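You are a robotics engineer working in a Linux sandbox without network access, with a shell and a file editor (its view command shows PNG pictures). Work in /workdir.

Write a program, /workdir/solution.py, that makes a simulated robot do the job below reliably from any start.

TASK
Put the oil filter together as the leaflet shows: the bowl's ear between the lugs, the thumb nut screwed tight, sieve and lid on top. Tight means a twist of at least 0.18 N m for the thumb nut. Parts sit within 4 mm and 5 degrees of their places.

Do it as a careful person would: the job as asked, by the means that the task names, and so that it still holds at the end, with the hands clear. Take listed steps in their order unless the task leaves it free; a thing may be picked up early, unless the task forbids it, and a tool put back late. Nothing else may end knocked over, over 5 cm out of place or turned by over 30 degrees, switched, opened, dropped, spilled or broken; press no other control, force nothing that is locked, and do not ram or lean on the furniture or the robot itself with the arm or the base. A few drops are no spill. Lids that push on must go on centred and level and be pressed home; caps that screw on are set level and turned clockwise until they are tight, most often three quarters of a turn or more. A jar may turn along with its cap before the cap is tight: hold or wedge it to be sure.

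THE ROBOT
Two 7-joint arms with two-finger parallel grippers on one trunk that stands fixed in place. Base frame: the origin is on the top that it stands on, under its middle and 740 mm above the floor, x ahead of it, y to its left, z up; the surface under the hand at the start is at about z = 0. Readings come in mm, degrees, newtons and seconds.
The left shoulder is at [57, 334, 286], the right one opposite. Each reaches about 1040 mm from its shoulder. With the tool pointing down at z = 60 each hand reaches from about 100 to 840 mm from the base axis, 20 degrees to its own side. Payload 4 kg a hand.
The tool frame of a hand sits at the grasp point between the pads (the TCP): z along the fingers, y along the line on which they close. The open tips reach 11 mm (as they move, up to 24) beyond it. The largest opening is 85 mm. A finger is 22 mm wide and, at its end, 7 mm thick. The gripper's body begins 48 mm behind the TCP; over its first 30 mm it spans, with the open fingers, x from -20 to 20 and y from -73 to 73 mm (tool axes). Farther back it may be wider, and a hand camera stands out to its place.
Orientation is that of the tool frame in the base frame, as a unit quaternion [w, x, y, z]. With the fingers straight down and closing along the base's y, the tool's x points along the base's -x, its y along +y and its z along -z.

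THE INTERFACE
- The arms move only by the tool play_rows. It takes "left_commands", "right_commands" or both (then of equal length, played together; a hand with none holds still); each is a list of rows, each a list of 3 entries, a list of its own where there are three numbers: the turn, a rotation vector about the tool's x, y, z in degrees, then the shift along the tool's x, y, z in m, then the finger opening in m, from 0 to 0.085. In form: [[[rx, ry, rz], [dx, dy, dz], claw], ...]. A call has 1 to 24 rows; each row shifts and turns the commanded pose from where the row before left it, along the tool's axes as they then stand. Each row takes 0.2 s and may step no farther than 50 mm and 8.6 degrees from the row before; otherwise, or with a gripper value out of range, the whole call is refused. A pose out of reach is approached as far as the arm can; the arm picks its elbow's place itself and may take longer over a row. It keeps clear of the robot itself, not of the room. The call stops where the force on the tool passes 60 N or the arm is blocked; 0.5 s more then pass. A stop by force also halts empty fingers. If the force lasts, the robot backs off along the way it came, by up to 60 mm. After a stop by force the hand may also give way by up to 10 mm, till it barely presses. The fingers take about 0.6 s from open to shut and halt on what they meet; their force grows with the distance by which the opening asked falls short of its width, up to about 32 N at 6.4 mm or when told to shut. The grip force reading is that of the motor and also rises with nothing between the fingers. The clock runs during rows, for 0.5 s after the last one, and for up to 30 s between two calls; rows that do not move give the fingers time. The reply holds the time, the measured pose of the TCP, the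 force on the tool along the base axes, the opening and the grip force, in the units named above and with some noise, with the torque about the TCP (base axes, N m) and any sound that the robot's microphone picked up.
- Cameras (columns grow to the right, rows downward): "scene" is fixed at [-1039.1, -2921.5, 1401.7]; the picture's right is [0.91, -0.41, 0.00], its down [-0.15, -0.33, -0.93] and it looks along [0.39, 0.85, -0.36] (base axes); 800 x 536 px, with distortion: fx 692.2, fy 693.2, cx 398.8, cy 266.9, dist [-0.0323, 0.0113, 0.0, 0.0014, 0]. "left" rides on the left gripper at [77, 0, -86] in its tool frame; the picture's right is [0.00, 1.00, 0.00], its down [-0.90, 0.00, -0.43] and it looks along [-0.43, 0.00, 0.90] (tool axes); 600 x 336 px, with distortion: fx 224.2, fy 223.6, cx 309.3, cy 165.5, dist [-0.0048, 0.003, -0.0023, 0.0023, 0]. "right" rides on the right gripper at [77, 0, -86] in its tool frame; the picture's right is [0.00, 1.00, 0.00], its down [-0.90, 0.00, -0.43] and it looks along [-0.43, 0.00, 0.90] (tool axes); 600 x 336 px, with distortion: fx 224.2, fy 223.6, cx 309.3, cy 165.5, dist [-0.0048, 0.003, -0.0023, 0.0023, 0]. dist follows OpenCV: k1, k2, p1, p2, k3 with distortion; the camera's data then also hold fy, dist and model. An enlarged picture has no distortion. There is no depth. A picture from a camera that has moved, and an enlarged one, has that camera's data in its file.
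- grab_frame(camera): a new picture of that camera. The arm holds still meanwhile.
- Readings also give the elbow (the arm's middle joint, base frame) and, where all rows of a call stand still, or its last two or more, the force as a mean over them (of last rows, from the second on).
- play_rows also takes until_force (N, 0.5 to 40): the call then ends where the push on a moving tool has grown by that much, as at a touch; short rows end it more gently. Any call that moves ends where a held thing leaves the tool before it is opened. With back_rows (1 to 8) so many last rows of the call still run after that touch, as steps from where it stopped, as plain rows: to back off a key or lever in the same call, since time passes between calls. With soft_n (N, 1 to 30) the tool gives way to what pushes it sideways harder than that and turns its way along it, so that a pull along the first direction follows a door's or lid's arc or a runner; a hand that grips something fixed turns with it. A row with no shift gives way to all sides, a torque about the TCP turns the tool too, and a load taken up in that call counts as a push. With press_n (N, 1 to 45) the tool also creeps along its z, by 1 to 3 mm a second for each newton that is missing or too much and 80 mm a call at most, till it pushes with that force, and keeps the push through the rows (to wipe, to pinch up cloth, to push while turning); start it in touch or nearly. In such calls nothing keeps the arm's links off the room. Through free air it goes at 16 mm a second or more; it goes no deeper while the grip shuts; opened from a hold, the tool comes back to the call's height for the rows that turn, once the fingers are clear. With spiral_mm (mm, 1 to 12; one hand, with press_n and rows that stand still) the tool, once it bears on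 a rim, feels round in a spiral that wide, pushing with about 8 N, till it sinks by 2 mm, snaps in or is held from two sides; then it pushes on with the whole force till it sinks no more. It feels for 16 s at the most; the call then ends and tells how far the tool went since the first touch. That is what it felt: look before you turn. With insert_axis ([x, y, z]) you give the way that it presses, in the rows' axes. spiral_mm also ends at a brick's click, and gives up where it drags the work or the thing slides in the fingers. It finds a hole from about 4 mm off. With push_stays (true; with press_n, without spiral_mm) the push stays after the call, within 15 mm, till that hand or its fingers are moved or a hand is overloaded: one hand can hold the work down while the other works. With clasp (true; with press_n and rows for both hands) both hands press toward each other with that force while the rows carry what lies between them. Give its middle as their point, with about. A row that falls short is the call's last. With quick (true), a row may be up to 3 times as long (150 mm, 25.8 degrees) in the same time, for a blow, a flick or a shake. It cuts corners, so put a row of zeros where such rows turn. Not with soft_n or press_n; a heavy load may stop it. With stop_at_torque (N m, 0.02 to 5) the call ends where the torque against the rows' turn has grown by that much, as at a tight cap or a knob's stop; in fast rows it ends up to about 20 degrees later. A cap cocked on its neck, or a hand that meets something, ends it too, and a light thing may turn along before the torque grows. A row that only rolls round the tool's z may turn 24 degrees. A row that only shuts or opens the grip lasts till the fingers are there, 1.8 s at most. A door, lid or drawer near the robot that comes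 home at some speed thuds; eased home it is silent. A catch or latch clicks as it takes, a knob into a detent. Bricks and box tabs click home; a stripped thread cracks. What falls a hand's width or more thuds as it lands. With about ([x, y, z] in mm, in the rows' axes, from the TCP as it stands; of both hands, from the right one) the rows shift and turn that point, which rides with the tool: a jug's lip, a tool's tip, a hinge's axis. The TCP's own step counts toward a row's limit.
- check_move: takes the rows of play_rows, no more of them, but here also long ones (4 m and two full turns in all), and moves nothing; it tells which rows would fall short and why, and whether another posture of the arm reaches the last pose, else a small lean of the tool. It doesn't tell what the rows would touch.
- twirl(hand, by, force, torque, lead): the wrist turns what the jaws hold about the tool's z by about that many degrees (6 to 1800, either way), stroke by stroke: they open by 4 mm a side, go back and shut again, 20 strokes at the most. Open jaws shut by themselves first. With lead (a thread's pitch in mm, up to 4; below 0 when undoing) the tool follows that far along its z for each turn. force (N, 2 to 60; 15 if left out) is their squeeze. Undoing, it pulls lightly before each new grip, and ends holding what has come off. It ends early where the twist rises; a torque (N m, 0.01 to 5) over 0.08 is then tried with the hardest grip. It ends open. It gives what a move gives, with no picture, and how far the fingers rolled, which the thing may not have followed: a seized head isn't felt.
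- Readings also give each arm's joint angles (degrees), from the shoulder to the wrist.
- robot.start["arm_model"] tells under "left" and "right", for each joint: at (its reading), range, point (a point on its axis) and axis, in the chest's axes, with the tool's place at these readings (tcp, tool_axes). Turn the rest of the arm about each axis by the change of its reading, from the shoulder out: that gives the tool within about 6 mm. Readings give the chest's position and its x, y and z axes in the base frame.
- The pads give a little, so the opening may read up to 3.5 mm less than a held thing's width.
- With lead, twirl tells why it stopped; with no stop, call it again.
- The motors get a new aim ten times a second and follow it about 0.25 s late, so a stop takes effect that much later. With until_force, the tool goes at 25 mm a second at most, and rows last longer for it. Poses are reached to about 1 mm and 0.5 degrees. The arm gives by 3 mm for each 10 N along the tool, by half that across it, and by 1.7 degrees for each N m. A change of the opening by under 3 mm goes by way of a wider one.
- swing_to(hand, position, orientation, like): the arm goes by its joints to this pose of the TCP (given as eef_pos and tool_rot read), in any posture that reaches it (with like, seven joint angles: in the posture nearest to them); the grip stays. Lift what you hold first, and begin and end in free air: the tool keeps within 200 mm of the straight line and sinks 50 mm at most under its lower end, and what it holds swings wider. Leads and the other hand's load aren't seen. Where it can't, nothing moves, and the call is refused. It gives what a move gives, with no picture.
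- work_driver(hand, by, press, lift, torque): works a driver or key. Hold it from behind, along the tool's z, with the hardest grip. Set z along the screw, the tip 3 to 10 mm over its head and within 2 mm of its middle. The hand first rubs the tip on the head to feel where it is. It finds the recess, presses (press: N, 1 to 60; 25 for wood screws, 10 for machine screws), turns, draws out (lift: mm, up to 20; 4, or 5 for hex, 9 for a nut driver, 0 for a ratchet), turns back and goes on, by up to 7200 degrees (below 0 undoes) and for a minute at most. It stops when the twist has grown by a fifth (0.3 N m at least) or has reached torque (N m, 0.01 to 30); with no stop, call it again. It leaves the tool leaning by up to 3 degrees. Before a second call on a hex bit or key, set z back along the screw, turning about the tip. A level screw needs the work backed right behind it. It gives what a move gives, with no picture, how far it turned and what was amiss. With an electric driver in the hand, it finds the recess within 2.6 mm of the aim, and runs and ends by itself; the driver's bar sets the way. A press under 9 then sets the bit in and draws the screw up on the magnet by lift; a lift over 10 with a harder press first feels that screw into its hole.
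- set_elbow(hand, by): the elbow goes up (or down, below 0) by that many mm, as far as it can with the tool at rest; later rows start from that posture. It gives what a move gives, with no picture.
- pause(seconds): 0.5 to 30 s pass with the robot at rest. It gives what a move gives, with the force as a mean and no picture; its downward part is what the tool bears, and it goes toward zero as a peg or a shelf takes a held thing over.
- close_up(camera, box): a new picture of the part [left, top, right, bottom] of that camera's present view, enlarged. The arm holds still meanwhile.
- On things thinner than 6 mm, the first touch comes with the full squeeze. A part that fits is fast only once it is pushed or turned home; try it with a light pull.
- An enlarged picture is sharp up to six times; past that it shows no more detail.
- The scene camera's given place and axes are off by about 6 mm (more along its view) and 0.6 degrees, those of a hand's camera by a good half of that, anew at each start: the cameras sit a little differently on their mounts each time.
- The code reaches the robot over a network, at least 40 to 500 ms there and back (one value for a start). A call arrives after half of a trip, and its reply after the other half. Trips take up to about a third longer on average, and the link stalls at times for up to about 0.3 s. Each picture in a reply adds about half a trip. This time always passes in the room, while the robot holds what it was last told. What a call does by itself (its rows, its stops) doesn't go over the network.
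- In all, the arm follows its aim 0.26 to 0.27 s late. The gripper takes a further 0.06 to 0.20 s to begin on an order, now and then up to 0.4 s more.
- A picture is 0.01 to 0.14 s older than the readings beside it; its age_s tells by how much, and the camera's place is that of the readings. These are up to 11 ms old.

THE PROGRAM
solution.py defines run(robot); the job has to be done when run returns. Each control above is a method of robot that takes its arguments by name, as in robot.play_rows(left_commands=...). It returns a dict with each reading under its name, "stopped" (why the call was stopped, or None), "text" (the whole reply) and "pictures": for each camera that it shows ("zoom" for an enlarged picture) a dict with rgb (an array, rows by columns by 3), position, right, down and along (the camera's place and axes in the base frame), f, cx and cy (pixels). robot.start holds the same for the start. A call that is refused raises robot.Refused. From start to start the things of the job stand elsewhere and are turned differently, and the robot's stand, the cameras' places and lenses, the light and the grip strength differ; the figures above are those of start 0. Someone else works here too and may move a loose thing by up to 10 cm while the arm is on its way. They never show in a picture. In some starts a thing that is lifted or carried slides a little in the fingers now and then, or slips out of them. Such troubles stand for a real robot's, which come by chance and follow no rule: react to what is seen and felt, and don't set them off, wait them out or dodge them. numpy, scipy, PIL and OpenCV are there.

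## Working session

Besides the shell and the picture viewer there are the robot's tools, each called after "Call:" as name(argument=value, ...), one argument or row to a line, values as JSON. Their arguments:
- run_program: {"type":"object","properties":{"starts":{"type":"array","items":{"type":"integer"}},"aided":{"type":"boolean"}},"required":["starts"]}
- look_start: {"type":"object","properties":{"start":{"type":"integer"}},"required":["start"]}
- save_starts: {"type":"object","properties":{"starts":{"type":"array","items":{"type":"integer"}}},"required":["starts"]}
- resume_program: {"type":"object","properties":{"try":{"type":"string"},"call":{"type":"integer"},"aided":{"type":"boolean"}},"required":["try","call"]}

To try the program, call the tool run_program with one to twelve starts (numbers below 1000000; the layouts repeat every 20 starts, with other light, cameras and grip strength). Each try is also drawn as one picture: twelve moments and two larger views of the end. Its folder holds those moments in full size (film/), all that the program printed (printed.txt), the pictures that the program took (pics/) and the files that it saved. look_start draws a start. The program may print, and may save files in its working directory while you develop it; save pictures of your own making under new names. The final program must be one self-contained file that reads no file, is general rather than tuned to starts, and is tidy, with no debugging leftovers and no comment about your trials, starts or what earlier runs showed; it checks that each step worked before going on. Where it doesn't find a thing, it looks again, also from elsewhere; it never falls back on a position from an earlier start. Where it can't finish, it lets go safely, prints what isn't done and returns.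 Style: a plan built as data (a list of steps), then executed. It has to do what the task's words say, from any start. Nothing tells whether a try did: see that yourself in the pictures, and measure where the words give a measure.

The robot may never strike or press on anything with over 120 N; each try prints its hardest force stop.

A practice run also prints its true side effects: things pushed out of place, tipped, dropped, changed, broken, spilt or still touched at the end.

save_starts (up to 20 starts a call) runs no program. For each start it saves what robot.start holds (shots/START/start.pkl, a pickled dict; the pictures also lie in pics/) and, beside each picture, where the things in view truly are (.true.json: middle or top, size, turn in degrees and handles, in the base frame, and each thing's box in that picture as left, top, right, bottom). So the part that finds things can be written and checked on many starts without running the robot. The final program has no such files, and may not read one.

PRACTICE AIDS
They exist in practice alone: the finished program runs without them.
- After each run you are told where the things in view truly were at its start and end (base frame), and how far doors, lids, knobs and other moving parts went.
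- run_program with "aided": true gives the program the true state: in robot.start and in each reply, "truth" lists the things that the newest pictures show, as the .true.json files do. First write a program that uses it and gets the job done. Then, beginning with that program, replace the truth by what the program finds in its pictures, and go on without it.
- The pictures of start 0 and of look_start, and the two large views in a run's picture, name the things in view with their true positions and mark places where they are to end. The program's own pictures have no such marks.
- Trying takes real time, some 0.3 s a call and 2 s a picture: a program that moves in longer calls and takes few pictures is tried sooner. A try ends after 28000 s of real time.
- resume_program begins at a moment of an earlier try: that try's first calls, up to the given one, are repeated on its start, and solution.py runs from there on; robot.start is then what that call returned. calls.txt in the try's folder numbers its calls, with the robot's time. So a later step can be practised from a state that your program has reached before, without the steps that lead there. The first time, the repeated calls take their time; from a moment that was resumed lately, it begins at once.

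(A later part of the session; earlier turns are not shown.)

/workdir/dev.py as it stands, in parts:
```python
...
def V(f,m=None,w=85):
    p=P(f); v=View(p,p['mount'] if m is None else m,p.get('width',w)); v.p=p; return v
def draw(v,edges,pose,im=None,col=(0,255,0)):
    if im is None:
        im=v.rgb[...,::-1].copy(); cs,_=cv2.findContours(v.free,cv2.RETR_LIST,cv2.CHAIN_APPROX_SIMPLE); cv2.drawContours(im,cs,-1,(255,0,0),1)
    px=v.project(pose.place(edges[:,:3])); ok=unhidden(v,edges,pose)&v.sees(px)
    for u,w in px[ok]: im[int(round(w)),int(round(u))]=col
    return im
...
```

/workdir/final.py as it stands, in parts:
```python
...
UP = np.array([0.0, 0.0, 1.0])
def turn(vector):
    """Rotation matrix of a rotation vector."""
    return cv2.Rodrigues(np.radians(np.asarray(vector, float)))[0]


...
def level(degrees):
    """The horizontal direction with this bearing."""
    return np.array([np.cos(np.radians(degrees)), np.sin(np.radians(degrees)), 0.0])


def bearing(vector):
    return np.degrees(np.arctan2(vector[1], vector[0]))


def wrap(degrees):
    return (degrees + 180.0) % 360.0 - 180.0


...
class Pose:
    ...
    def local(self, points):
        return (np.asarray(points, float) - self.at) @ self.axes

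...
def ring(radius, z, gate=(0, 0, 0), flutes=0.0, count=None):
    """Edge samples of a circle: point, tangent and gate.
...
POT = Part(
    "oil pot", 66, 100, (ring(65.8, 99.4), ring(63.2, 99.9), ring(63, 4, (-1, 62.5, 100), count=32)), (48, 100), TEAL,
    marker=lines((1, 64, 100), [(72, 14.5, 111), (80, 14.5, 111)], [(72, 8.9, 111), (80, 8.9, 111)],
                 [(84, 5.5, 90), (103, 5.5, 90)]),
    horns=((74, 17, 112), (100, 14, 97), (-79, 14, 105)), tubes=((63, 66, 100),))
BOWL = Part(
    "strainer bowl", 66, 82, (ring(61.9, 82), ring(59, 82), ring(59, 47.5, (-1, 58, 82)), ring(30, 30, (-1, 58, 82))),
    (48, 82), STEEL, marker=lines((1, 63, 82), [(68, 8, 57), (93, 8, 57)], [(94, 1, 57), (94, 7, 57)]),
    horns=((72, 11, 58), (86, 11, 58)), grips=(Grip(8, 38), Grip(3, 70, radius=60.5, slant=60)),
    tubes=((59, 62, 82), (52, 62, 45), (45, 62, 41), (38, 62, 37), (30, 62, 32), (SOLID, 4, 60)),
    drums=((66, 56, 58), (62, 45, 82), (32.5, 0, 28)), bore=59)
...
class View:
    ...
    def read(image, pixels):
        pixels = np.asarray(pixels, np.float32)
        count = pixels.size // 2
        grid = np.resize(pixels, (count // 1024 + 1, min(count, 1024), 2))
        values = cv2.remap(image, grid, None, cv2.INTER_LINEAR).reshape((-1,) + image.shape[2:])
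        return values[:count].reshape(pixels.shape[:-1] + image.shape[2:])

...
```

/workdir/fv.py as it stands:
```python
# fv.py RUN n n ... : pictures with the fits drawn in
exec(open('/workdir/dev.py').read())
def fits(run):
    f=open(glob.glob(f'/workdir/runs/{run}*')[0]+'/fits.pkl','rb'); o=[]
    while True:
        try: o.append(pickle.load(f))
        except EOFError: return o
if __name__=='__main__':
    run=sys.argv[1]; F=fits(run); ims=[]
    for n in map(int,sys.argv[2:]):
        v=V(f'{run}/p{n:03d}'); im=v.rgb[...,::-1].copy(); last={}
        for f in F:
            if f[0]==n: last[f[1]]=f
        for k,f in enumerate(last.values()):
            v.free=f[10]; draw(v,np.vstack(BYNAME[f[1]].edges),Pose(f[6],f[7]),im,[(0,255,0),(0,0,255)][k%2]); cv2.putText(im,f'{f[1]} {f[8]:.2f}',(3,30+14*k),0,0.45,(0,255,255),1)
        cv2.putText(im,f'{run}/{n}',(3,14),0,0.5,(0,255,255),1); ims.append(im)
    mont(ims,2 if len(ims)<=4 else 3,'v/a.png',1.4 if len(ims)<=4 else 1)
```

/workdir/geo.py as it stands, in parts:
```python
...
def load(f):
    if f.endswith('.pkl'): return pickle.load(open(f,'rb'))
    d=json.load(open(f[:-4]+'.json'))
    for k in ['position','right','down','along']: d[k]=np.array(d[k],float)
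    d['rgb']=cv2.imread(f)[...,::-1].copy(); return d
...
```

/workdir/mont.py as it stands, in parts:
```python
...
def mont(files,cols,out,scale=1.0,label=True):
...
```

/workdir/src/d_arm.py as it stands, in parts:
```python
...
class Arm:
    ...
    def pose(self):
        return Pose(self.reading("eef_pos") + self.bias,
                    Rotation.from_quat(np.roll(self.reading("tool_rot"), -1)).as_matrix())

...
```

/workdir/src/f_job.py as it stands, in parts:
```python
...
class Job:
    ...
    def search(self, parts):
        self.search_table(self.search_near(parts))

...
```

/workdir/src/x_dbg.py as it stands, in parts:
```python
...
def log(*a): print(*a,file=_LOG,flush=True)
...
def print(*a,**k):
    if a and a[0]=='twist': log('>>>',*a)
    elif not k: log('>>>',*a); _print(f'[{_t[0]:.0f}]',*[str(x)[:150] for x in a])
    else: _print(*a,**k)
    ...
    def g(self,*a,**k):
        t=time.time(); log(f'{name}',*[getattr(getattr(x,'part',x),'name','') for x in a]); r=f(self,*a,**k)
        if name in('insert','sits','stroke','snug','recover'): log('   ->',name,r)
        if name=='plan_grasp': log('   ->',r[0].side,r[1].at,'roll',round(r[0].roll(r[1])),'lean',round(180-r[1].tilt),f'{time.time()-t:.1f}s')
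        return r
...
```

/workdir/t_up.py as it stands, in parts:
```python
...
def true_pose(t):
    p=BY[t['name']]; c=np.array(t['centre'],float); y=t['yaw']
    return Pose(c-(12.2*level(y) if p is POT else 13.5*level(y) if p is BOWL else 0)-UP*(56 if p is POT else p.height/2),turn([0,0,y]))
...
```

View /workdir/v/a.png

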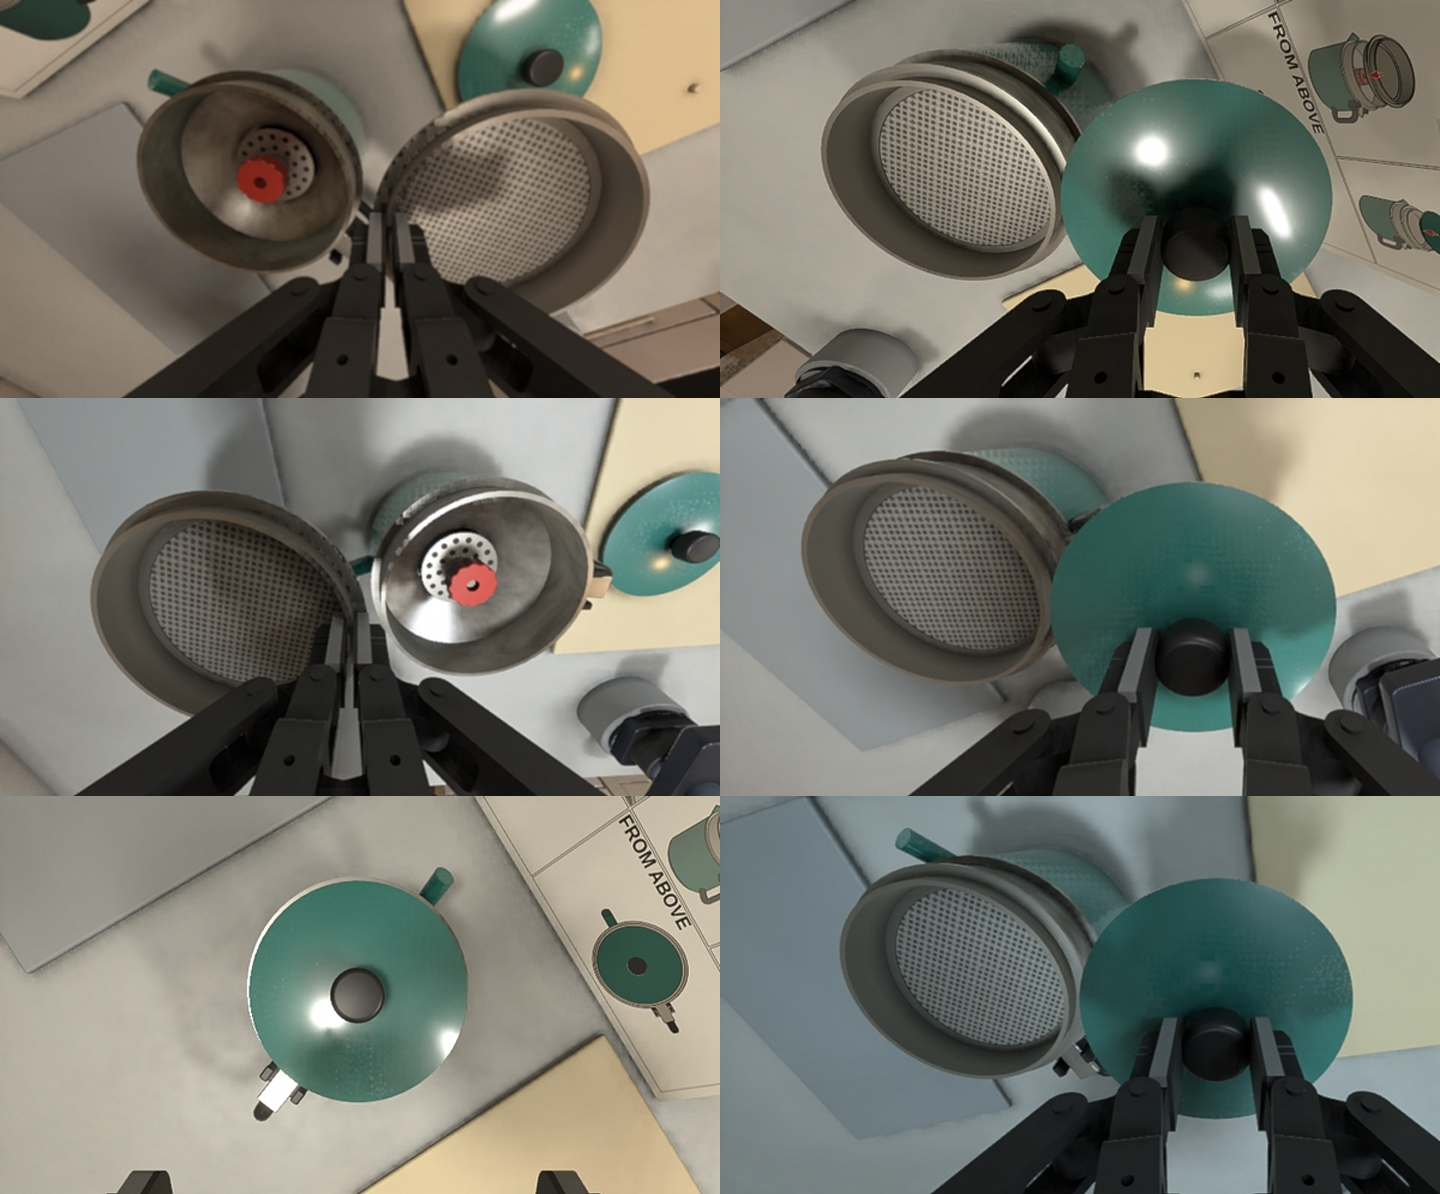

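```bash
cd /workdir && n=$(grep -n "^pick strainer" runs/032_start207/log.txt | head -1 | cut -d: -f1); m=$(grep -n "^pick felt" runs/032_start207/log.txt | head -1 | cut -d: -f1); sed -n $n,${m}p runs/032_start207/log.txt | grep -v "miss \|close_up" | sed 's/ J \[.*dE [0-9]*//; s/STOP stopped in row/STOP/; s/(left hand): the force on the tool.*//' | grep -v "play [0-9]*  t" | cut -c1-150 | head -150
```

```text
pick strainer bowl
hover strainer bowl
study strainer bowl
  #56 l set_ 0 {'hand': 'left', 'by': 300} t=138.4 [228.9 598.6 377.9] roll 3 lean 0.3 w 85.2 F [-0.2  0.5  0.6] T [ 0.03 -0.01  0.01]  
        text ['left hand out of reach, approached as far as the arm can: row 1']
      fit strainer bowl [251.85 362.44   6.83] tilt 0.6 spin -0.00 sup 0.74 seen 0.99 
      fit strainer bowl [251.13 362.16   6.42] tilt 0.0 spin 0.00 sup 0.70 seen 1.00 
      spin strainer bowl -155.59
plan_grasp strainer bowl 
   -> left [255.34 362.16  69.81] roll -9 lean 10 0.4s
  #59 l set_ 0 {'hand': 'left', 'by': 300} t=145.2 [247.3 362.  268.8] roll -0 lean 0.2 w 85.2 F [-0.6 -0.8 -0.6] T [-0.05 -0.01  0.  ]  
        text ['left hand out of reach, approached as far as the arm can: row 1']
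      fit strainer bowl [250.65 362.44   7.19] tilt 0.6 spin -155.59 sup 0.69 seen 1.00 
      fit strainer bowl [250.32 361.97   7.05] tilt 0.0 spin -155.59 sup 0.66 seen 1.00 
  #64 l play 24 {'until_force': 5.0} t=158.3 [254.7 362.3  76.2] roll -10 lean 9.9 w 20.0 F [ 0.2 -0.7 -0.7] T [-0.03  0.    0.01]  
  #65 l play 3 {'until_force': 5.0} t=159.6 [255.1 362.7  69.3] roll -10 lean 9.9 w 20.0 F [-0.6 -0.1 -0.2] T [-0.02  0.06  0.03]  
      fit strainer bowl [250.65 362.    26.89] tilt 0.7 spin -155.61 sup 0.72 seen 0.40 
      spin strainer bowl None
place strainer bowl
sight_base strainer bowl 
      fit strainer bowl [373.89 275.7  133.54] tilt 0.3 spin -162.09 sup 0.74 seen 0.41 
      spin strainer bowl None
      fit oil pot [381.95 136.15  -2.61] tilt 0.6 spin -162.42 sup 0.68 seen 0.72 
      fit oil pot [381.19 137.4   -1.57] tilt 0.0 spin -162.42 sup 0.65 seen 0.72 
      spin oil pot None
line_up strainer bowl 
  #73 l play 5 {'until_force': 5.0} t=173.2 [384.8 139.7 124.4] roll 23 lean 10.3 w 8.0 F [-0.4  0.4 -1.8] T [0.03 0.   0.  ]  
      fit strainer bowl [380.01 139.42  61.28] tilt 0.2 spin -162.26 sup 0.68 seen 0.41 
      spin strainer bowl None
      fit strainer bowl [382.28 138.02  61.69] tilt 0.2 spin -162.25 sup 0.69 seen 0.41 
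      spin strainer bowl None
insert strainer bowl 
  #78 l play 15 {'until_force': 5.0} t=179.7 [388.3 139.8 115. ] roll 23 lean 10.2 w 8.0 F [ 0.3  0.4 -0.6] T [ 0.01 -0.03  0.02] STOP 10 
   -> insert False
sight_base strainer bowl 
      fit strainer bowl [376.39 277.4  131.41] tilt 3.9 spin -162.10 sup 0.73 seen 0.34 
      spin strainer bowl None
      fit oil pot [381.81 136.25  -2.43] tilt 0.6 spin -162.42 sup 0.65 seen 0.74 
      fit oil pot [381.14 137.29  -1.66] tilt 0.0 spin -162.42 sup 0.63 seen 0.74 
      spin oil pot None
line_up strainer bowl 
  #84 l play 5 {'until_force': 5.0} t=190.2 [387.3 140.6 124.5] roll 25 lean 14.4 w 8.0 F [ 0.1 -0.1 -1. ] T [ 0.02 -0.03  0.06]  
      fit strainer bowl [380.67 140.64  61.9 ] tilt 0.2 spin -160.21 sup 0.68 seen 0.36 
      spin strainer bowl None
      fit strainer bowl [382.75 138.52  62.84] tilt 0.2 spin -160.24 sup 0.66 seen 0.36 
      spin strainer bowl None
insert strainer bowl 
  #89 l play 15 {'until_force': 5.0} t=196.5 [389.4 139.1 118. ] roll 25 lean 13.8 w 8.0 F [-0.3  0.1 -0.7] T [ 0.   -0.02 -0.01] STOP 8 
   -> insert False
sight_base strainer bowl 
      fit strainer bowl [374.51 274.3  134.84] tilt 0.1 spin -162.47 sup 0.72 seen 0.36 
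      spin strainer bowl None
      fit oil pot [382.   135.98  -2.91] tilt 0.7 spin -162.42 sup 0.61 seen 0.71 
      fit oil pot [381.1  137.52  -1.6 ] tilt 0.0 spin -162.42 sup 0.62 seen 0.70 
      spin oil pot None
line_up strainer bowl 
  #95 l play 4 {'until_force': 5.0} t=206.7 [389.  138.8 125.7] roll 21 lean 14.3 w 8.0 F [ 0.4 -0.2 -1.9] T [ 0.01 -0.04  0.  ]  
      fit strainer bowl [382.48 139.64  62.94] tilt 0.1 spin -164.23 sup 0.68 seen 0.36 
      spin strainer bowl None
insert strainer bowl 
  #98 l play 14 {'until_force': 5.0} t=210.9 [388.3 139.  117.5] roll 21 lean 14.1 w 8.0 F [ 0.5 -0.4 -2.2] T [-0.01 -0.02  0.04] STOP 8 
   -> insert False
sight_base strainer bowl 
      fit strainer bowl [340.94   6.44 138.31] tilt 1.3 spin -161.99 sup 0.74 seen 0.38 
      spin strainer bowl None
      fit oil pot [381.71 140.49  -2.54] tilt 0.7 spin -162.43 sup 0.64 seen 0.78 
      fit oil pot [381.36 138.51  -1.23] tilt 0.0 spin -162.42 sup 0.60 seen 0.77 
      spin oil pot None
line_up strainer bowl 
  #104 l play 4 {'until_force': 5.0} t=221.3 [387.5 136.4 124. ] roll 24 lean 13.1 w 8.0 F [-0.2  0.4 -1.1] T [ 0.02 -0.01  0.01]  
      fit strainer bowl [381.67 136.22  60.93] tilt 0.0 spin -162.31 sup 0.71 seen 0.38 
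      spin strainer bowl None
insert strainer bowl 
  #107 l play 15 {'until_force': 5.0} t=226.2 [389.7 137.6 113.5] roll 23 lean 13.0 w 8.0 F [-0.3  0.  -0.9] T [ 0.01 -0.01  0.  ] STOP 12 
   -> insert False
sight_base strainer bowl 
      fit strainer bowl [379.21 271.72 134.41] tilt 7.0 spin -162.26 sup 0.71 seen 0.23 
      spin strainer bowl None
      fit oil pot [382.02 136.28  -2.63] tilt 0.7 spin -162.42 sup 0.63 seen 0.70 
      fit oil pot [381.13 137.21  -1.78] tilt 0.0 spin -162.42 sup 0.63 seen 0.70 
      spin oil pot None
line_up strainer bowl 
  #113 l play 4 {'until_force': 5.0} t=236.7 [390.7 139.4 125.4] roll 27 lean 20.2 w 8.0 F [ 0.3 -0.6 -1.7] T [-0.03 -0.01  0.  ]  
      fit strainer bowl [384.05 139.25  61.59] tilt 0.7 spin -158.28 sup 0.75 seen 0.25 
      spin strainer bowl None
insert strainer bowl 
  #116 l play 15 {'until_force': 5.0} t=241.3 [391.4 139.8 116.8] roll 27 lean 20.9 w 8.0 F [-0.1 -0.5 -1.5] T [-0.04  0.   -0.05] STOP 10 
   -> insert False
sight_base strainer bowl 
      fit strainer bowl [370.55 277.2  134.7 ] tilt 0.9 spin -162.25 sup 0.73 seen 0.22 
      spin strainer bowl None
      fit oil pot [377.67 138.5   -2.55] tilt 1.3 spin -162.42 sup 0.53 seen 0.53 
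      fit oil pot [380.09 137.95  -1.24] tilt 0.0 spin -162.42 sup 0.52 seen 0.52 
      spin oil pot None
line_up strainer bowl 
  #122 l play 4 {'until_force': 5.0} t=251.7 [390.7 137.3 123.1] roll 19 lean 21.8 w 8.0 F [ 0.  -0.3 -2.1] T [ 0.01 -0.04  0.03]  
      fit strainer bowl [382.3  138.3   60.95] tilt 0.3 spin -166.61 sup 0.79 seen 0.23 
      spin strainer bowl None
      fit strainer bowl [380.93 139.44  62.44] tilt 0.4 spin -166.10 sup 0.78 seen 0.23 
      spin strainer bowl None
insert strainer bowl 
  #127 l play 14 {'until_force': 5.0} t=258.4 [388.4 138.9 113.6] roll 19 lean 21.6 w 8.0 F [ 0.6 -0.5 -1.7] T [-0.04 -0.01  0.04] STOP 11 
   -> insert False
>>> set the bowl in the pot, its ear between the lugs: the strainer bowl won't go on
let_go
set_down
  #130 l play 7 {'until_force': 5.0} t=267.0 [254.3 366.   69.7] roll 29 lean 20.2 w 8.0 F [ 0.3  0.6 -1.2] T [0.04 0.   0.03] STOP 6 
recover strainer bowl
  #135 l grab_frame
      fit strainer bowl [248.95 361.57   7.18] tilt 0.5 spin -115.81 sup 0.68 seen 1.00 
      fit strainer bowl [249.28 361.14   7.29] tilt 0.0 spin -115.81 sup 0.67 seen 1.00 
   -> recover False
pick strainer bowl
hover strainer bowl
study strainer bowl
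  #137 l set_ 0 {'hand': 'left', 'by': 300} t=280.9 [230.5 407.  282.1] roll -90 lean 15.0 w 85.4 F [-0.2 -0.4 -0.7] T [ 0.01 -0.02  0.01]  
        text ['left hand out of reach, approached as far as the arm can: row 1']
      fit strainer bowl [247.66 361.5    6.83] tilt 1.4 spin -115.81 sup 0.71 seen 1.00 
      fit strainer bowl [249.31 361.3    6.9 ] tilt 0.0 spin -115.81 sup 0.69 seen 1.00 
      spin strainer bowl -117.08
plan_grasp strainer bowl 
   -> left [256.48 357.16  70.72] roll -38 lean 20 0.2s
      fit strainer bowl [249.43 361.44   7.14] tilt 0.6 spin -117.08 sup 0.71 seen 1.00 
      fit strainer bowl [248.49 361.82   6.94] tilt 0.0 spin -117.08 sup 0.66 seen 1.00 
  #144 l play 24 {'until_force': 5.0} t=298.4 [255.8 356.1  80.1] roll -38 lean 20.4 w 19.7 F [0.8 0.6 0. ] T [-0.01  0.02 -0.02]  
  #145 l play 4 {'until_force': 5.0} t=299.9 [256.1 356.5  73.1] roll -38 lean 20.4 w 19.7 F [-0.3  0.2  1. ] T [0.   0.   0.06]  
  #146 l play 1 {'until_force': 5.0} t=300.7 [256.3 358.5  69.9] roll -39 lean 19.8 w 19.7 F [ 0.9  0.5 -0.4] T [ 0.01  0.02 -0.05]  
      fit strainer bowl [250.61 359.83  25.55] tilt 1.4 spin -117.02 sup 0.75 seen 0.22 
      spin strainer bowl -117.34
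place strainer bowl
sight_base strainer bowl 
      fit strainer bowl [245.01 128.42 132.84] tilt 1.1 spin -162.11 sup 0.71 seen 0.24 
      spin strainer bowl None
      fit oil pot [380.13 138.79  -0.32] tilt 0.2 spin -162.42 sup 0.47 seen 0.64 
      fit oil pot [380.98 139.05  -1.19] tilt 0.0 spin -162.42 sup 0.47 seen 0.65 
      spin oil pot None
line_up strainer bowl 
  #154 l play 4 {'until_force': 5.0} t=315.4 [381.5 129.9 128.1] roll -43 lean 22.1 w 8.2 F [-0.7  0.4 -1.5] T [ 0.01 -0.02 -0.01]  
      fit strainer bowl [378.17 137.35  64.35] tilt 0.5 spin -162.31 sup 0.73 seen 0.25 
      spin strainer bowl -162.60
insert strainer bowl 
  #157 l play 14 {'until_force': 5.0} t=320.4 [382.6 128.9 114.6] roll -43 lean 21.6 w 8.2 F [ 0.4 -0.2 -0.5] T [-0.05  0.12  0.  ] STOP 11 
   -> insert False
sight_base strainer bowl 
      fit strainer bowl [495.07 203.47 129.96] tilt 8.9 spin -162.02 sup 0.29 seen 0.47 
      fit strainer bowl [503.75 187.54 117.26] tilt 1.2 spin -162.23 sup 0.25 seen 0.65 
>>> set the bowl in the pot, its ear between the lugs: the strainer bowl doesn't sit right in the fingers
let_go
set_down
  #162 l play 7 {'until_force': 5.0} t=333.1 [257.7 363.2  71. ] roll -30 lean 20.1 w 8.2 F [-0.5  0.7 -1.5] T [ 0.02 -0.01  0.01] STOP 6 
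```

```bash
cd /workdir && awk '/#7[3-9] |#15[4-8] /' runs/032_start207/log.txt | cut -c1-60; n=$(grep -n "doesn't sit right" runs/032_start207/log.txt | head -1 | cut -d: -f1); m=$(grep -n "^pick felt" runs/032_start207/log.txt | head -1 | cut -d: -f1); sed -n $n,${m}p runs/032_start207/log.txt | grep -v "miss " | sed 's/ J \[.*dE [0-9]*//; s/STOP stopped in row/STOP/; s/(left hand): the force on the tool.*//' | grep -v "play [0-9]*  t" | cut -c1-150 | tail -42
```

```text
  #73 l play 5 {'until_force': 5.0} t=173.2 [384.8 139.7 124
  #74 l close_up
  #75 l play 1  t=175.1 [387.6 137.9 125. ] roll 23 lean 10.
  #76 l close_up
  #77 l play 1  t=177.1 [386.9 139.3 125.4] roll 23 lean 10.
  #78 l play 15 {'until_force': 5.0} t=179.7 [388.3 139.8 11
  #79 l play 3  t=181.0 [387.8 139.4 135.1] roll 23 lean 10.
  #154 l play 4 {'until_force': 5.0} t=315.4 [381.5 129.9 12
  #155 l close_up
  #156 l play 1  t=317.6 [383.4 130.4 124.9] roll -44 lean 2
  #157 l play 14 {'until_force': 5.0} t=320.4 [382.6 128.9 1
  #158 l play 2  t=321.5 [383.1 129.  135. ] roll -43 lean 2
  #204 l close_up
      fit strainer bowl [382.5  140.92  60.52] tilt 0.1 spin -164.51 sup 0.66 seen 0.31 
      spin strainer bowl -165.24
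  #206 l close_up
      fit strainer bowl [383.47 138.07  61.76] tilt 0.3 spin -164.18 sup 0.64 seen 0.32 
      spin strainer bowl -164.50
insert strainer bowl 
  #208 l play 15 {'until_force': 5.0} t=416.6 [383.8 131.3 111.5] roll -42 lean 16.9 w 8.0 F [-0.5 -0.4 -1.7] T [-0.02  0.    0.07] STOP 13 
   -> insert False
sight_base strainer bowl 
  #211 l close_up
      fit strainer bowl [248.   118.7  134.85] tilt 5.0 spin -162.18 sup 0.74 seen 0.15 
      spin strainer bowl -163.18
  #212 l close_up
      fit oil pot [380.24 137.22   0.59] tilt 1.1 spin -162.42 sup 0.44 seen 0.66 
  #213 l grab_frame
  #215 l close_up
      fit strainer bowl [245.09 116.09 134.02] tilt 1.4 spin -162.37 sup 0.71 seen 0.18 
      spin strainer bowl None
  #216 l close_up
      fit oil pot [383.88 143.41  -2.99] tilt 2.0 spin -162.44 sup 0.48 seen 0.66 
      fit oil pot [381.38 139.71  -1.04] tilt 0.0 spin -162.42 sup 0.42 seen 0.64 
      spin oil pot None
line_up strainer bowl 
  #218 l play 4 {'until_force': 5.0} t=431.2 [382.4 131.4 124.4] roll -39 lean 23.0 w 8.0 F [ 0.4 -0.5 -2.5] T [-0.05  0.   -0.01]  
  #219 l close_up
      fit strainer bowl [378.43 139.62  62.2 ] tilt 0.2 spin -162.41 sup 0.72 seen 0.19 
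      spin strainer bowl -160.09
  #221 l close_up
      fit strainer bowl [380.66 137.84  61.87] tilt 0.3 spin -162.70 sup 0.81 seen 0.17 
      spin strainer bowl -162.77
insert strainer bowl 
  #223 l play 14 {'until_force': 5.0} t=439.2 [384.  129.5 104.3] roll -41 lean 23.0 w 8.0 F [ 0.5 -0.2  0.4] T [0.06 0.04 0.01] STOP 14 
   -> insert True
sits strainer bowl
study strainer bowl
  #228 l close_up
      fit strainer bowl [381.61 137.38  42.79] tilt 0.6 spin -162.42 sup 0.71 seen 1.00 
      fit strainer bowl [381.79 136.75  43.13] tilt 0.0 spin -162.42 sup 0.70 seen 1.00 
      spin strainer bowl -162.57
   -> sits True
pick felt disc
```

```bash
cd /workdir && python3 fv.py 032_start207 76 71 155 221; grep -n "#6[0-9] l close\|#7[0-2] l close" runs/032_start207/log.txt
```

```text
135:  #61 l close_up
147:  #68 l close_up
154:  #70 l close_up
157:  #71 l close_up
```

View /workdir/v/a.png

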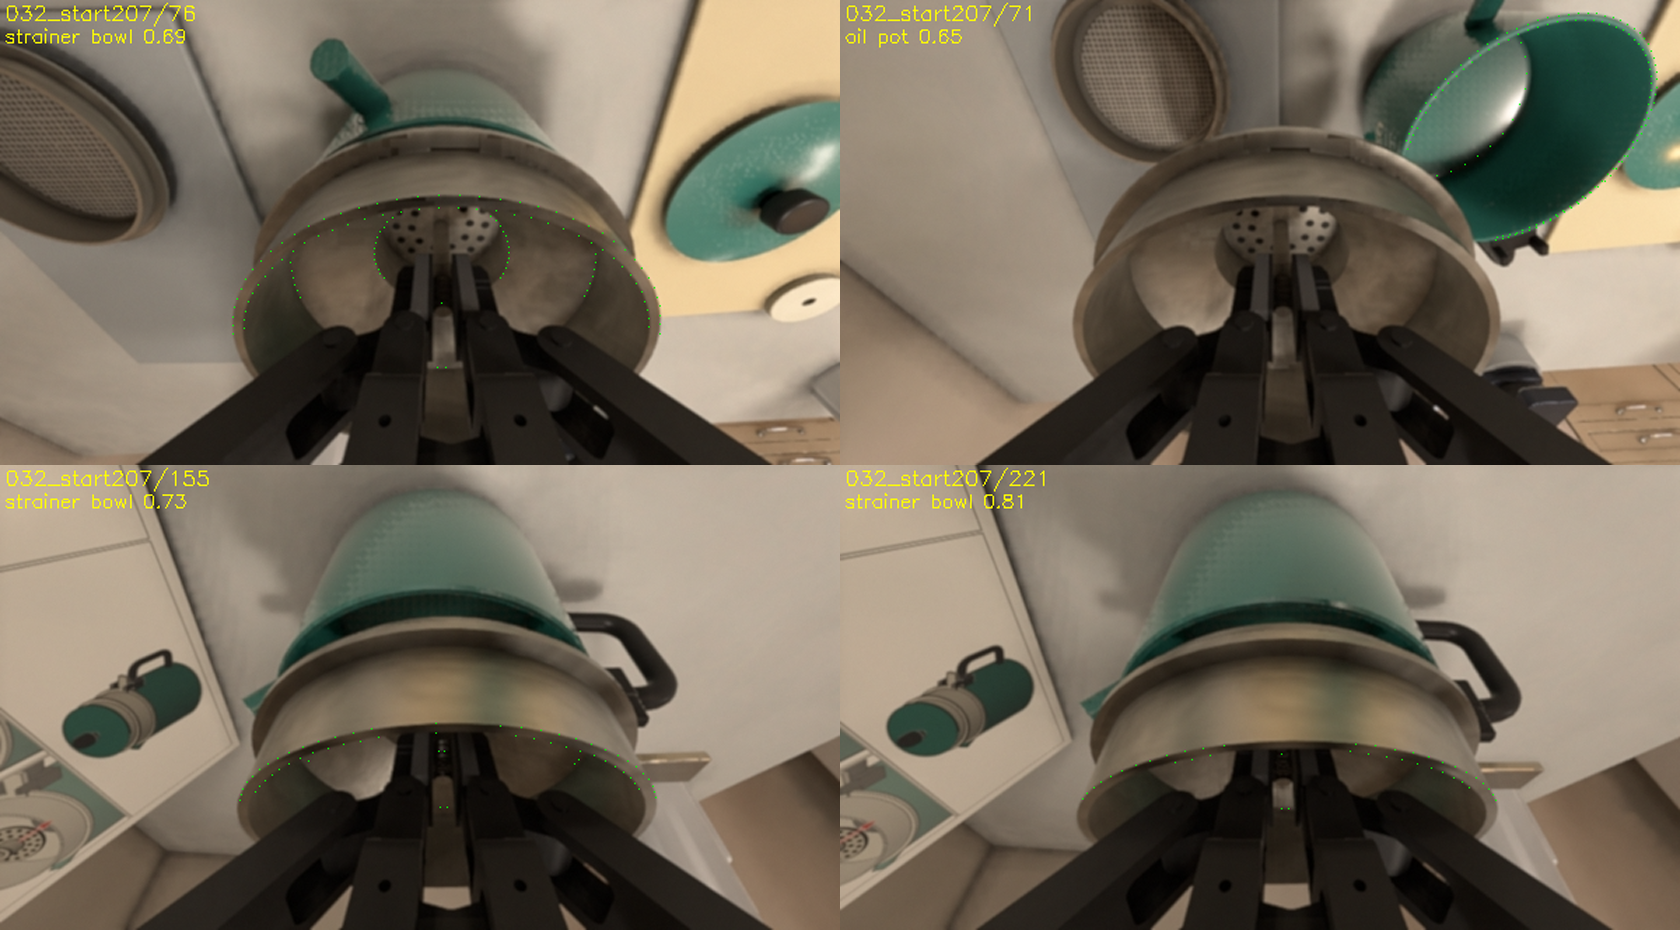

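```bash
cd /workdir && cat > t_ins.py <<'E'
import re,glob,sys
for d in sorted(sum([glob.glob(f'runs/{r}_*') for r in sys.argv[1:]],[])):
    L=open(d+'/log.txt').read().split('\n'); out={}; cur=None; g=[]
    for i,l in enumerate(L):
        if l.startswith('plan_grasp strainer'):
            m=re.search(r'-> (\w+) .*roll (\S+) lean (\S+)',L[i+1]); 
            if m: g.append(f'{m.group(1)[0]}{m.group(2)}/{m.group(3)}')
        if l.startswith('insert '): cur=l.split()[-1]; sp=''
        if 'spiral_mm' in l: sp='s'
        if l.startswith('   -> insert'): out[cur]=out.get(cur,'')+sp+l.split()[-1][0]
    seen=[re.search(r'seen (\S+)',l).group(1) for a,b,l in zip(L,L[1:],L[2:]) if 'fit strainer' in l and float(re.search(r'\[([^\]]*)\]',l).group(1).split()[2])>120]
    print(d[5:],' '.join(g).ljust(26),(seen or [''])[0],{k:v for k,v in out.items() if v!='T'})
E
python3 t_ins.py 028 031 032
```

```text
028_start163 l54/10                     0.42 {'bowl': 'FT'}
028_start164 l17/0                      0.50 {}
028_start165 l-1/20 l-2/20              0.22 {}
028_start166 l31/0                      0.50 {}
028_start167 l-9/10                     0.39 {}
028_start168 l42/20 l-7/6 l-7/6         0.29 {'bowl': 'FT'}
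028_start169 l8/10                      0.42 {}
028_start170 l-132/0                    0.50 {}
028_start171 r17/10 r17/10 r-26/10 r83/0 0.47 {}
028_start172 l7/0 l-37/0                0.49 {}
028_start173 l-14/10 l-48/0             0.44 {'bowl': 'FFFFFFT'}
028_start174 l16/0                      0.49 {}
031_start194 l16/0                      0.48 {}
031_start195 l-9/0                      0.46 {}
031_start196 l18/0                      0.50 {}
031_start197 l21/0                      0.49 {}
031_start198 l3/10                      0.42 {'bowl': 'FFT'}
031_start199 l64/10                     0.41 {'sieve': 'sTT'}
031_start200 l57/0                      0.48 {'bowl': 'FFT'}
031_start201 l10/0                      0.47 {}
031_start202 l91/10                     0.37 {'bowl': 'FFT'}
031_start203 l54/10                     0.44 {}
031_start204 l17/0                      0.49 {}
031_start205 l-1/20                     0.24 {}
032_start206 l31/0                      0.49 {'bowl': 'FFT'}
032_start207 l-9/10 l-38/20 l-25/10     0.41 {'bowl': 'FFFFFFFFFFT'}
032_start208 l42/20 l28/20 l73/20 l-15/20 0.25 {'bowl': 'FFFFFFT'}
032_start209 l8/10                      0.42 {}
032_start210 l-132/0                    0.48 {'sieve': 'sT'}
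032_start211 r17/10 l-90/10             0.43 {}Traceback (most recent call last):
  File "/workdir/t_ins.py", line 11, in <module>
    seen=[re.search(r'seen (\S+)',l).group(1) for a,b,l in zip(L,L[1:],L[2:]) if 'fit strainer' in l and float(re.search(r'\[([^\]]*)\]',l).group(1).split()[2])>120]
                                                                                                               ^^^^^^^^^^^^^^^^^^^^^^^^^^^^^^^^^^
AttributeError: 'NoneType' object has no attribute 'group'
```

```bash
cd /workdir && cat > t_bw.py <<'E'
exec(open('fv.py').read())
import re
def vec(s): return np.array([float(x) for x in re.search(r'\[([^\]]*)\]',s).group(1).split()])
def attempts(runs):
    for d in sorted(sum([glob.glob(f'runs/{r}_*') for r in runs],[])):
        run=d[5:]; L=open(d+'/log.txt').read().split('\n'); F=fits(run)
        k=int(run.split('start')[1])%20
        tp=[t for c in ('scene','left','right') for t in json.load(open(f'shots/{k}/pics/000_{c}.true.json'))['things'] if t['name']=='oil pot'][0]
        for i,l in enumerate(L):
            if l.startswith('insert strainer'):
                res=[x for x in L[i:] if x.startswith('   -> insert') or x.startswith('>>>')][0]
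                n=int([re.search(r'#(\d+)',x).group(1) for x in L[:i] if 'close_up' in x][-1])
                b=[f for f in F if f[0]==n][-1]; pots=[f for f in F if f[1]=='oil pot' and f[0]<n]
                sp=[x for x in L[:i] if 'spin oil pot' in x and 'None' not in x][-1]
                hs=[x for x in L[:i] if 'spin strainer' in x][-1].split()[-1]
                pl=[x for x in L[:i] if ' play ' in x and int(re.search(r'#(\d+)',x).group(1))<n][-1]
                tcp=lambda l: vec(l[l.index(' t=')+3:])
                t0=tcp(pl); t1=tcp([x for x in L[:i] if ' play ' in x][-1]); t2=tcp(L[i+1])
                yield dict(run=run,n=n,ok=res.endswith('True'),bowl=Pose(b[6],b[7]),seen=b[9],sup=b[8],pot=Pose(pots[-1][6],turn([0,0,float(sp.split()[-1])])),potn=pots[-1][0],true=true_pose(tp),hs=hs,d1=t1-t0,d2=t2-t0,pots=pots)
if __name__=='__main__':
    A=list(attempts(['028','031','032'])); pickle.dump([{k:(v if not isinstance(v,Pose) else (v.at,v.axes)) for k,v in a.items()} for a in A],open('bw.pkl','wb'))
    for a in A:
        T=a['true']; loc=lambda p:(T.axes.T@p)[:2].round(1)
        print(a['run'],a['n'],'T' if a['ok'] else 'F','pot err',loc(a['pot'].at-T.at),f"{wrap(a['pot'].spin-T.spin):.1f}",'bowl-true at end',loc(a['bowl'].at+a['d2']-T.at),f"z {(a['bowl'].at+a['d2'])[2]:.0f} spin {wrap(a['bowl'].spin-T.spin):.1f}",a['hs']!='None',f"seen {a['seen']:.2f}")
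E
python3 t_bw.py
```

```text
Traceback (most recent call last):
  File "/workdir/t_bw.py", line 1, in <module>
    exec(open('fv.py').read())
    ~~~~^^^^^^^^^^^^^^^^^^^^^^
  File "<string>", line 9, in <module>
IndexError: list index out of range
```

```bash
cd /workdir && sed -i "1s/.*/exec(open('fv.py').read().split('if __name__')[0])/" t_bw.py && python3 t_bw.py | cut -c1-140 | sed 's/_start/_/'
```

```text
028_163 86 F pot err [-3.9  3.8] -0.5 bowl-true at end [-2.8  2.8] z 56 spin -0.9 True seen 0.39
028_163 96 T pot err [0.5 1.3] -0.5 bowl-true at end [0.  0.5] z 43 spin 1.5 True seen 0.40
028_164 81 T pot err [0.5 0.2] -0.4 bowl-true at end [0.7 1.3] z 44 spin -0.6 True seen 0.50
028_165 104 T pot err [-0.6 -0.9] -0.2 bowl-true at end [-0.8 -0. ] z 42 spin -0.3 True seen 0.25
028_166 84 T pot err [ 1.  -0.5] 0.3 bowl-true at end [ 1.2 -2.6] z 43 spin -0.0 True seen 0.50
028_167 74 T pot err [0.7 0.7] 0.4 bowl-true at end [2.1 1.1] z 43 spin 0.5 False seen 0.38
028_168 116 F pot err [-1.  -1.7] 1.1 bowl-true at end [-1.5 -1.5] z 55 spin 1.0 True seen 0.29
028_168 125 T pot err [-0.4  0.4] 1.1 bowl-true at end [-0.7 -0.2] z 43 spin 2.9 False seen 0.28
028_169 79 T pot err [-0.3 -0.1] -0.5 bowl-true at end [-0.3 -0.1] z 42 spin -0.5 False seen 0.42
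028_170 82 T pot err [ 1.7 -0.5] 0.1 bowl-true at end [1.5 0.5] z 44 spin 0.3 True seen 0.50
028_171 141 T pot err [0.3 0.9] -0.4 bowl-true at end [-0.1 -0.2] z 43 spin -0.6 False seen 0.48
028_172 97 T pot err [-0.4 -0.5] 0.6 bowl-true at end [-0.3 -0.7] z 43 spin 0.8 True seen 0.49
028_173 99 F pot err [1.4 2. ] -0.0 bowl-true at end [1.4 1.4] z 54 spin 0.0 False seen 0.42
028_173 108 F pot err [ 1.1 -0.5] -0.0 bowl-true at end [ 2.  -0.1] z 49 spin 2.3 False seen 0.42
028_173 117 F pot err [ 1.2 -2.1] -0.0 bowl-true at end [ 1.6 -1.2] z 53 spin -2.2 False seen 0.46
028_173 126 F pot err [ 1. -2.] -0.0 bowl-true at end [ 1.4 -0.9] z 43 spin 0.1 False seen 0.47
028_173 135 F pot err [ 0.8 -1.7] -0.0 bowl-true at end [ 1.4 -0.2] z 52 spin 3.8 False seen 0.48
028_173 144 F pot err [ 0.9 -1.8] -0.0 bowl-true at end [-0.2  0.1] z 49 spin -4.0 False seen 0.49
028_173 173 T pot err [0.6 1.4] -0.0 bowl-true at end [-0.2  2.8] z 43 spin -0.0 True seen 0.48
028_174 78 T pot err [-0.1  1.8] -0.6 bowl-true at end [0.1 1.5] z 43 spin -0.6 True seen 0.49
031_194 81 T pot err [-0.3  2.9] -0.5 bowl-true at end [1.6 0.9] z 43 spin -0.7 True seen 0.48
031_195 77 T pot err [ 0.4 -2.4] 0.4 bowl-true at end [-1. -3.] z 43 spin 0.4 True seen 0.46
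031_196 85 T pot err [0.3 1.1] 0.3 bowl-true at end [0.4 0.6] z 43 spin 0.5 True seen 0.49
031_197 77 T pot err [0.5 0. ] 0.1 bowl-true at end [1.4 0.6] z 43 spin 0.7 True seen 0.49
031_198 81 F pot err [1.3 1.5] 0.2 bowl-true at end [3.9 0.5] z 50 spin 0.3 True seen 0.46
031_198 93 F pot err [1.2 0.9] 0.2 bowl-true at end [2.8 2. ] z 49 spin 2.3 True seen 0.41
031_198 102 T pot err [1.6 0.3] 0.2 bowl-true at end [0.1 1.2] z 43 spin -1.5 True seen 0.30
031_199 80 T pot err [ 0.5 -0.4] 0.1 bowl-true at end [0.  0.9] z 43 spin -0.1 True seen 0.40
031_200 81 F pot err [-0.7 -0.9] -0.0 bowl-true at end [ 0.1 -0.9] z 50 spin 0.1 True seen 0.48
031_200 91 F pot err [ 0.8 -1. ] -0.0 bowl-true at end [ 0.7 -0.7] z 48 spin 1.9 True seen 0.46
031_200 100 T pot err [-0.4 -1. ] -0.0 bowl-true at end [-1.5 -1.5] z 44 spin -2.2 False seen 0.36
031_201 78 T pot err [ 0.7 -1.3] 0.5 bowl-true at end [ 2.1 -0.7] z 44 spin 0.3 True seen 0.47
031_202 81 F pot err [ 1.5 -0. ] -0.3 bowl-true at end [1.8 0.5] z 52 spin 0.0 False seen 0.37
031_202 90 F pot err [ 1.3 -0. ] -0.3 bowl-true at end [1.6 0.7] z 52 spin 1.3 False seen 0.38
031_202 101 T pot err [1.1 0. ] -0.3 bowl-true at end [1.3 0.3] z 43 spin -1.9 False seen 0.39
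031_203 84 T pot err [0.1 6.2] -0.5 bowl-true at end [2.  2.2] z 44 spin -0.5 True seen 0.43
031_204 82 T pot err [1.  0.6] -0.4 bowl-true at end [ 1.  -0.5] z 44 spin -0.5 True seen 0.48
031_205 85 T pot err [-0.  3.] -0.2 bowl-true at end [-0.1  0.2] z 44 spin -0.4 True seen 0.24
032_206 85 F pot err [ 1.5 -0.7] 0.3 bowl-true at end [0.9 2. ] z 54 spin 0.3 True seen 0.48
032_206 94 F pot err [ 1.6 -0.4] 0.3 bowl-true at end [-0.2  1.8] z 55 spin 2.3 True seen 0.47
032_206 103 T pot err [ 1.7 -0.5] 0.3 bowl-true at end [0.6 0.7] z 44 spin -1.5 True seen 0.47
032_207 76 F pot err [1.1 1.9] 0.6 bowl-true at end [-1.4  0. ] z 52 spin 0.8 False seen 0.41
032_207 87 F pot err [1.2 2. ] 0.6 bowl-true at end [-1.2  0.7] z 55 spin 2.8 False seen 0.36
032_207 96 F pot err [1.1 1.8] 0.6 bowl-true at end [-0.2 -0.2] z 55 spin -1.2 False seen 0.36
032_207 105 F pot err [0.6 0.9] 0.6 bowl-true at end [-1.5  2.7] z 50 spin 0.7 False seen 0.38
032_207 114 F pot err [1.2 2.1] 0.6 bowl-true at end [-3.   0.8] z 53 spin 4.7 False seen 0.25
032_207 125 F pot err [2.  1.1] 0.6 bowl-true at end [ 1.8 -0.3] z 50 spin -3.1 False seen 0.23
032_207 155 F pot err [0.8 0.3] 0.6 bowl-true at end [3.2 2.4] z 51 spin 0.7 True seen 0.25
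032_207 186 F pot err [0.5 0.5] 0.6 bowl-true at end [2.4 3.1] z 52 spin 0.4 True seen 0.41
032_207 195 F pot err [0.5 0.7] 0.6 bowl-true at end [0.6 1.8] z 52 spin 2.7 False seen 0.37
032_207 206 F pot err [0.9 0.5] 0.6 bowl-true at end [0.2 1.2] z 49 spin -1.2 True seen 0.32
032_207 221 T pot err [ 0.2 -0.2] 0.6 bowl-true at end [1.2 0.8] z 42 spin 0.3 True seen 0.17
032_208 76 F pot err [ 0.9 -0.3] 0.6 bowl-true at end [1.4 0.2] z 52 spin 0.8 True seen 0.26
032_208 87 F pot err [ 1.2 -0.7] 0.6 bowl-true at end [ 1.1 -1.3] z 51 spin 2.5 True seen 0.25
032_208 98 F pot err [ 2.2 -0.7] 0.6 bowl-true at end [0.5 1.5] z 52 spin -1.3 True seen 0.19
032_208 107 F pot err [ 0.9 -1. ] 0.6 bowl-true at end [ 0.6 -2.7] z 54 spin 0.8 True seen 0.18
032_208 165 F pot err [ 3. -1.] 0.6 bowl-true at end [ 2.4 -1.1] z 48 spin 0.4 False seen 0.25
032_208 174 F pot err [ 1.6 -0.6] 0.6 bowl-true at end [ 0.5 -1. ] z 48 spin 2.5 True seen 0.12
032_208 206 T pot err [ 1.4 -0.6] 0.6 bowl-true at end [-0.2  0.5] z 42 spin 0.4 False seen 0.26
032_209 81 T pot err [ 0.4 -0.6] -0.4 bowl-true at end [0.8 0.9] z 43 spin -0.4 True seen 0.42
032_210 82 T pot err [1.4 1.5] 0.4 bowl-true at end [ 2.6 -0.2] z 44 spin 0.3 True seen 0.48
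032_211 92 T pot err [1.1 0.2] -0.9 bowl-true at end [-1.8 -0.1] z 44 spin -0.7 False seen 0.42
032_212 82 F pot err [ 1.7 -0.1] 0.6 bowl-true at end [3.5 2.6] z 53 spin 0.5 True seen 0.49
032_212 91 F pot err [1.6 0.1] 0.6 bowl-true at end [2.4 1.2] z 53 spin 2.5 True seen 0.49
032_212 102 F pot err [1.7 0.1] 0.6 bowl-true at end [3.  1.6] z 52 spin -1.4 True seen 0.49
032_212 236 F pot err [1.  2.7] 0.6 bowl-true at end [1.2 1.6] z 49 spin 0.9 True seen 0.48
032_212 245 F pot err [1.1 2.8] 0.6 bowl-true at end [2.  2.2] z 49 spin 2.8 True seen 0.46
032_212 254 T pot err [1.2 4. ] 0.6 bowl-true at end [1.4 4.2] z 44 spin -1.6 True seen 0.39
032_213 80 T pot err [2.2 1.9] -0.0 bowl-true at end [ 1.7 -0.4] z 43 spin -0.4 False seen 0.43
032_214 99 T pot err [0.9 1.4] -0.4 bowl-true at end [0.1 0.9] z 43 spin -0.3 True seen 0.52
032_215 75 T pot err [ 0.2 -1.3] 0.4 bowl-true at end [-0.1  0.3] z 43 spin 0.3 True seen 0.50
032_216 78 T pot err [0.5 1.1] 0.4 bowl-true at end [0.4 0.1] z 44 spin 0.3 True seen 0.48
032_217 82 T pot err [0.  1.1] 0.1 bowl-true at end [0.6 0.3] z 43 spin 0.4 True seen 0.48
```

```bash
cd /workdir && cat > t_bw2.py <<'E'
exec(open('fv.py').read().split('if __name__')[0])
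A=pickle.load(open('bw.pkl','rb'))
for a in A:
    for k in ('bowl','pot','true'): a[k]=Pose(*a[k])
def wall(view,pose,r=66,z0=0):
    eye=pose.local(view.camera.at); b=bearing(eye); half=np.degrees(np.arccos(min(r/np.hypot(*eye[:2]),1)))
    foot=ring(r,z0); foot=foot[foot[:,:2]@eye[:2]>r*r]
    sides=[np.r_[r*level(b+s*half)+z*UP,UP,0,0,0] for s in (-1,1) for z in range(4,98,3)]
    return np.vstack([foot,sides])
if __name__=='__main__':
    ims=[]
    for i in map(int,sys.argv[1:]):
        a=A[i]; v=V(f"{a['run']}/p{a['n']:03d}"); im=v.rgb[...,::-1].copy()
        pot=Pose([*a['true'].at[:2],0],a['true'].axes)
        draw(v,wall(v,pot),pot,im); draw(v,POT.marker,pot,im,(0,0,255)); draw(v,ring(66,58),a['bowl'],im,(255,0,255)); draw(v,BOWL.marker,a['bowl'],im,(0,255,255))
        cv2.putText(im,f"{a['run']}/{a['n']} {a['ok']}",(3,14),0,0.5,(0,255,255),1); ims.append(im)
    mont(ims,2,'v/a.png',1.5)
E
python3 t_bw2.py 2 24 28 32 37 51
```

```text
(no output)
```

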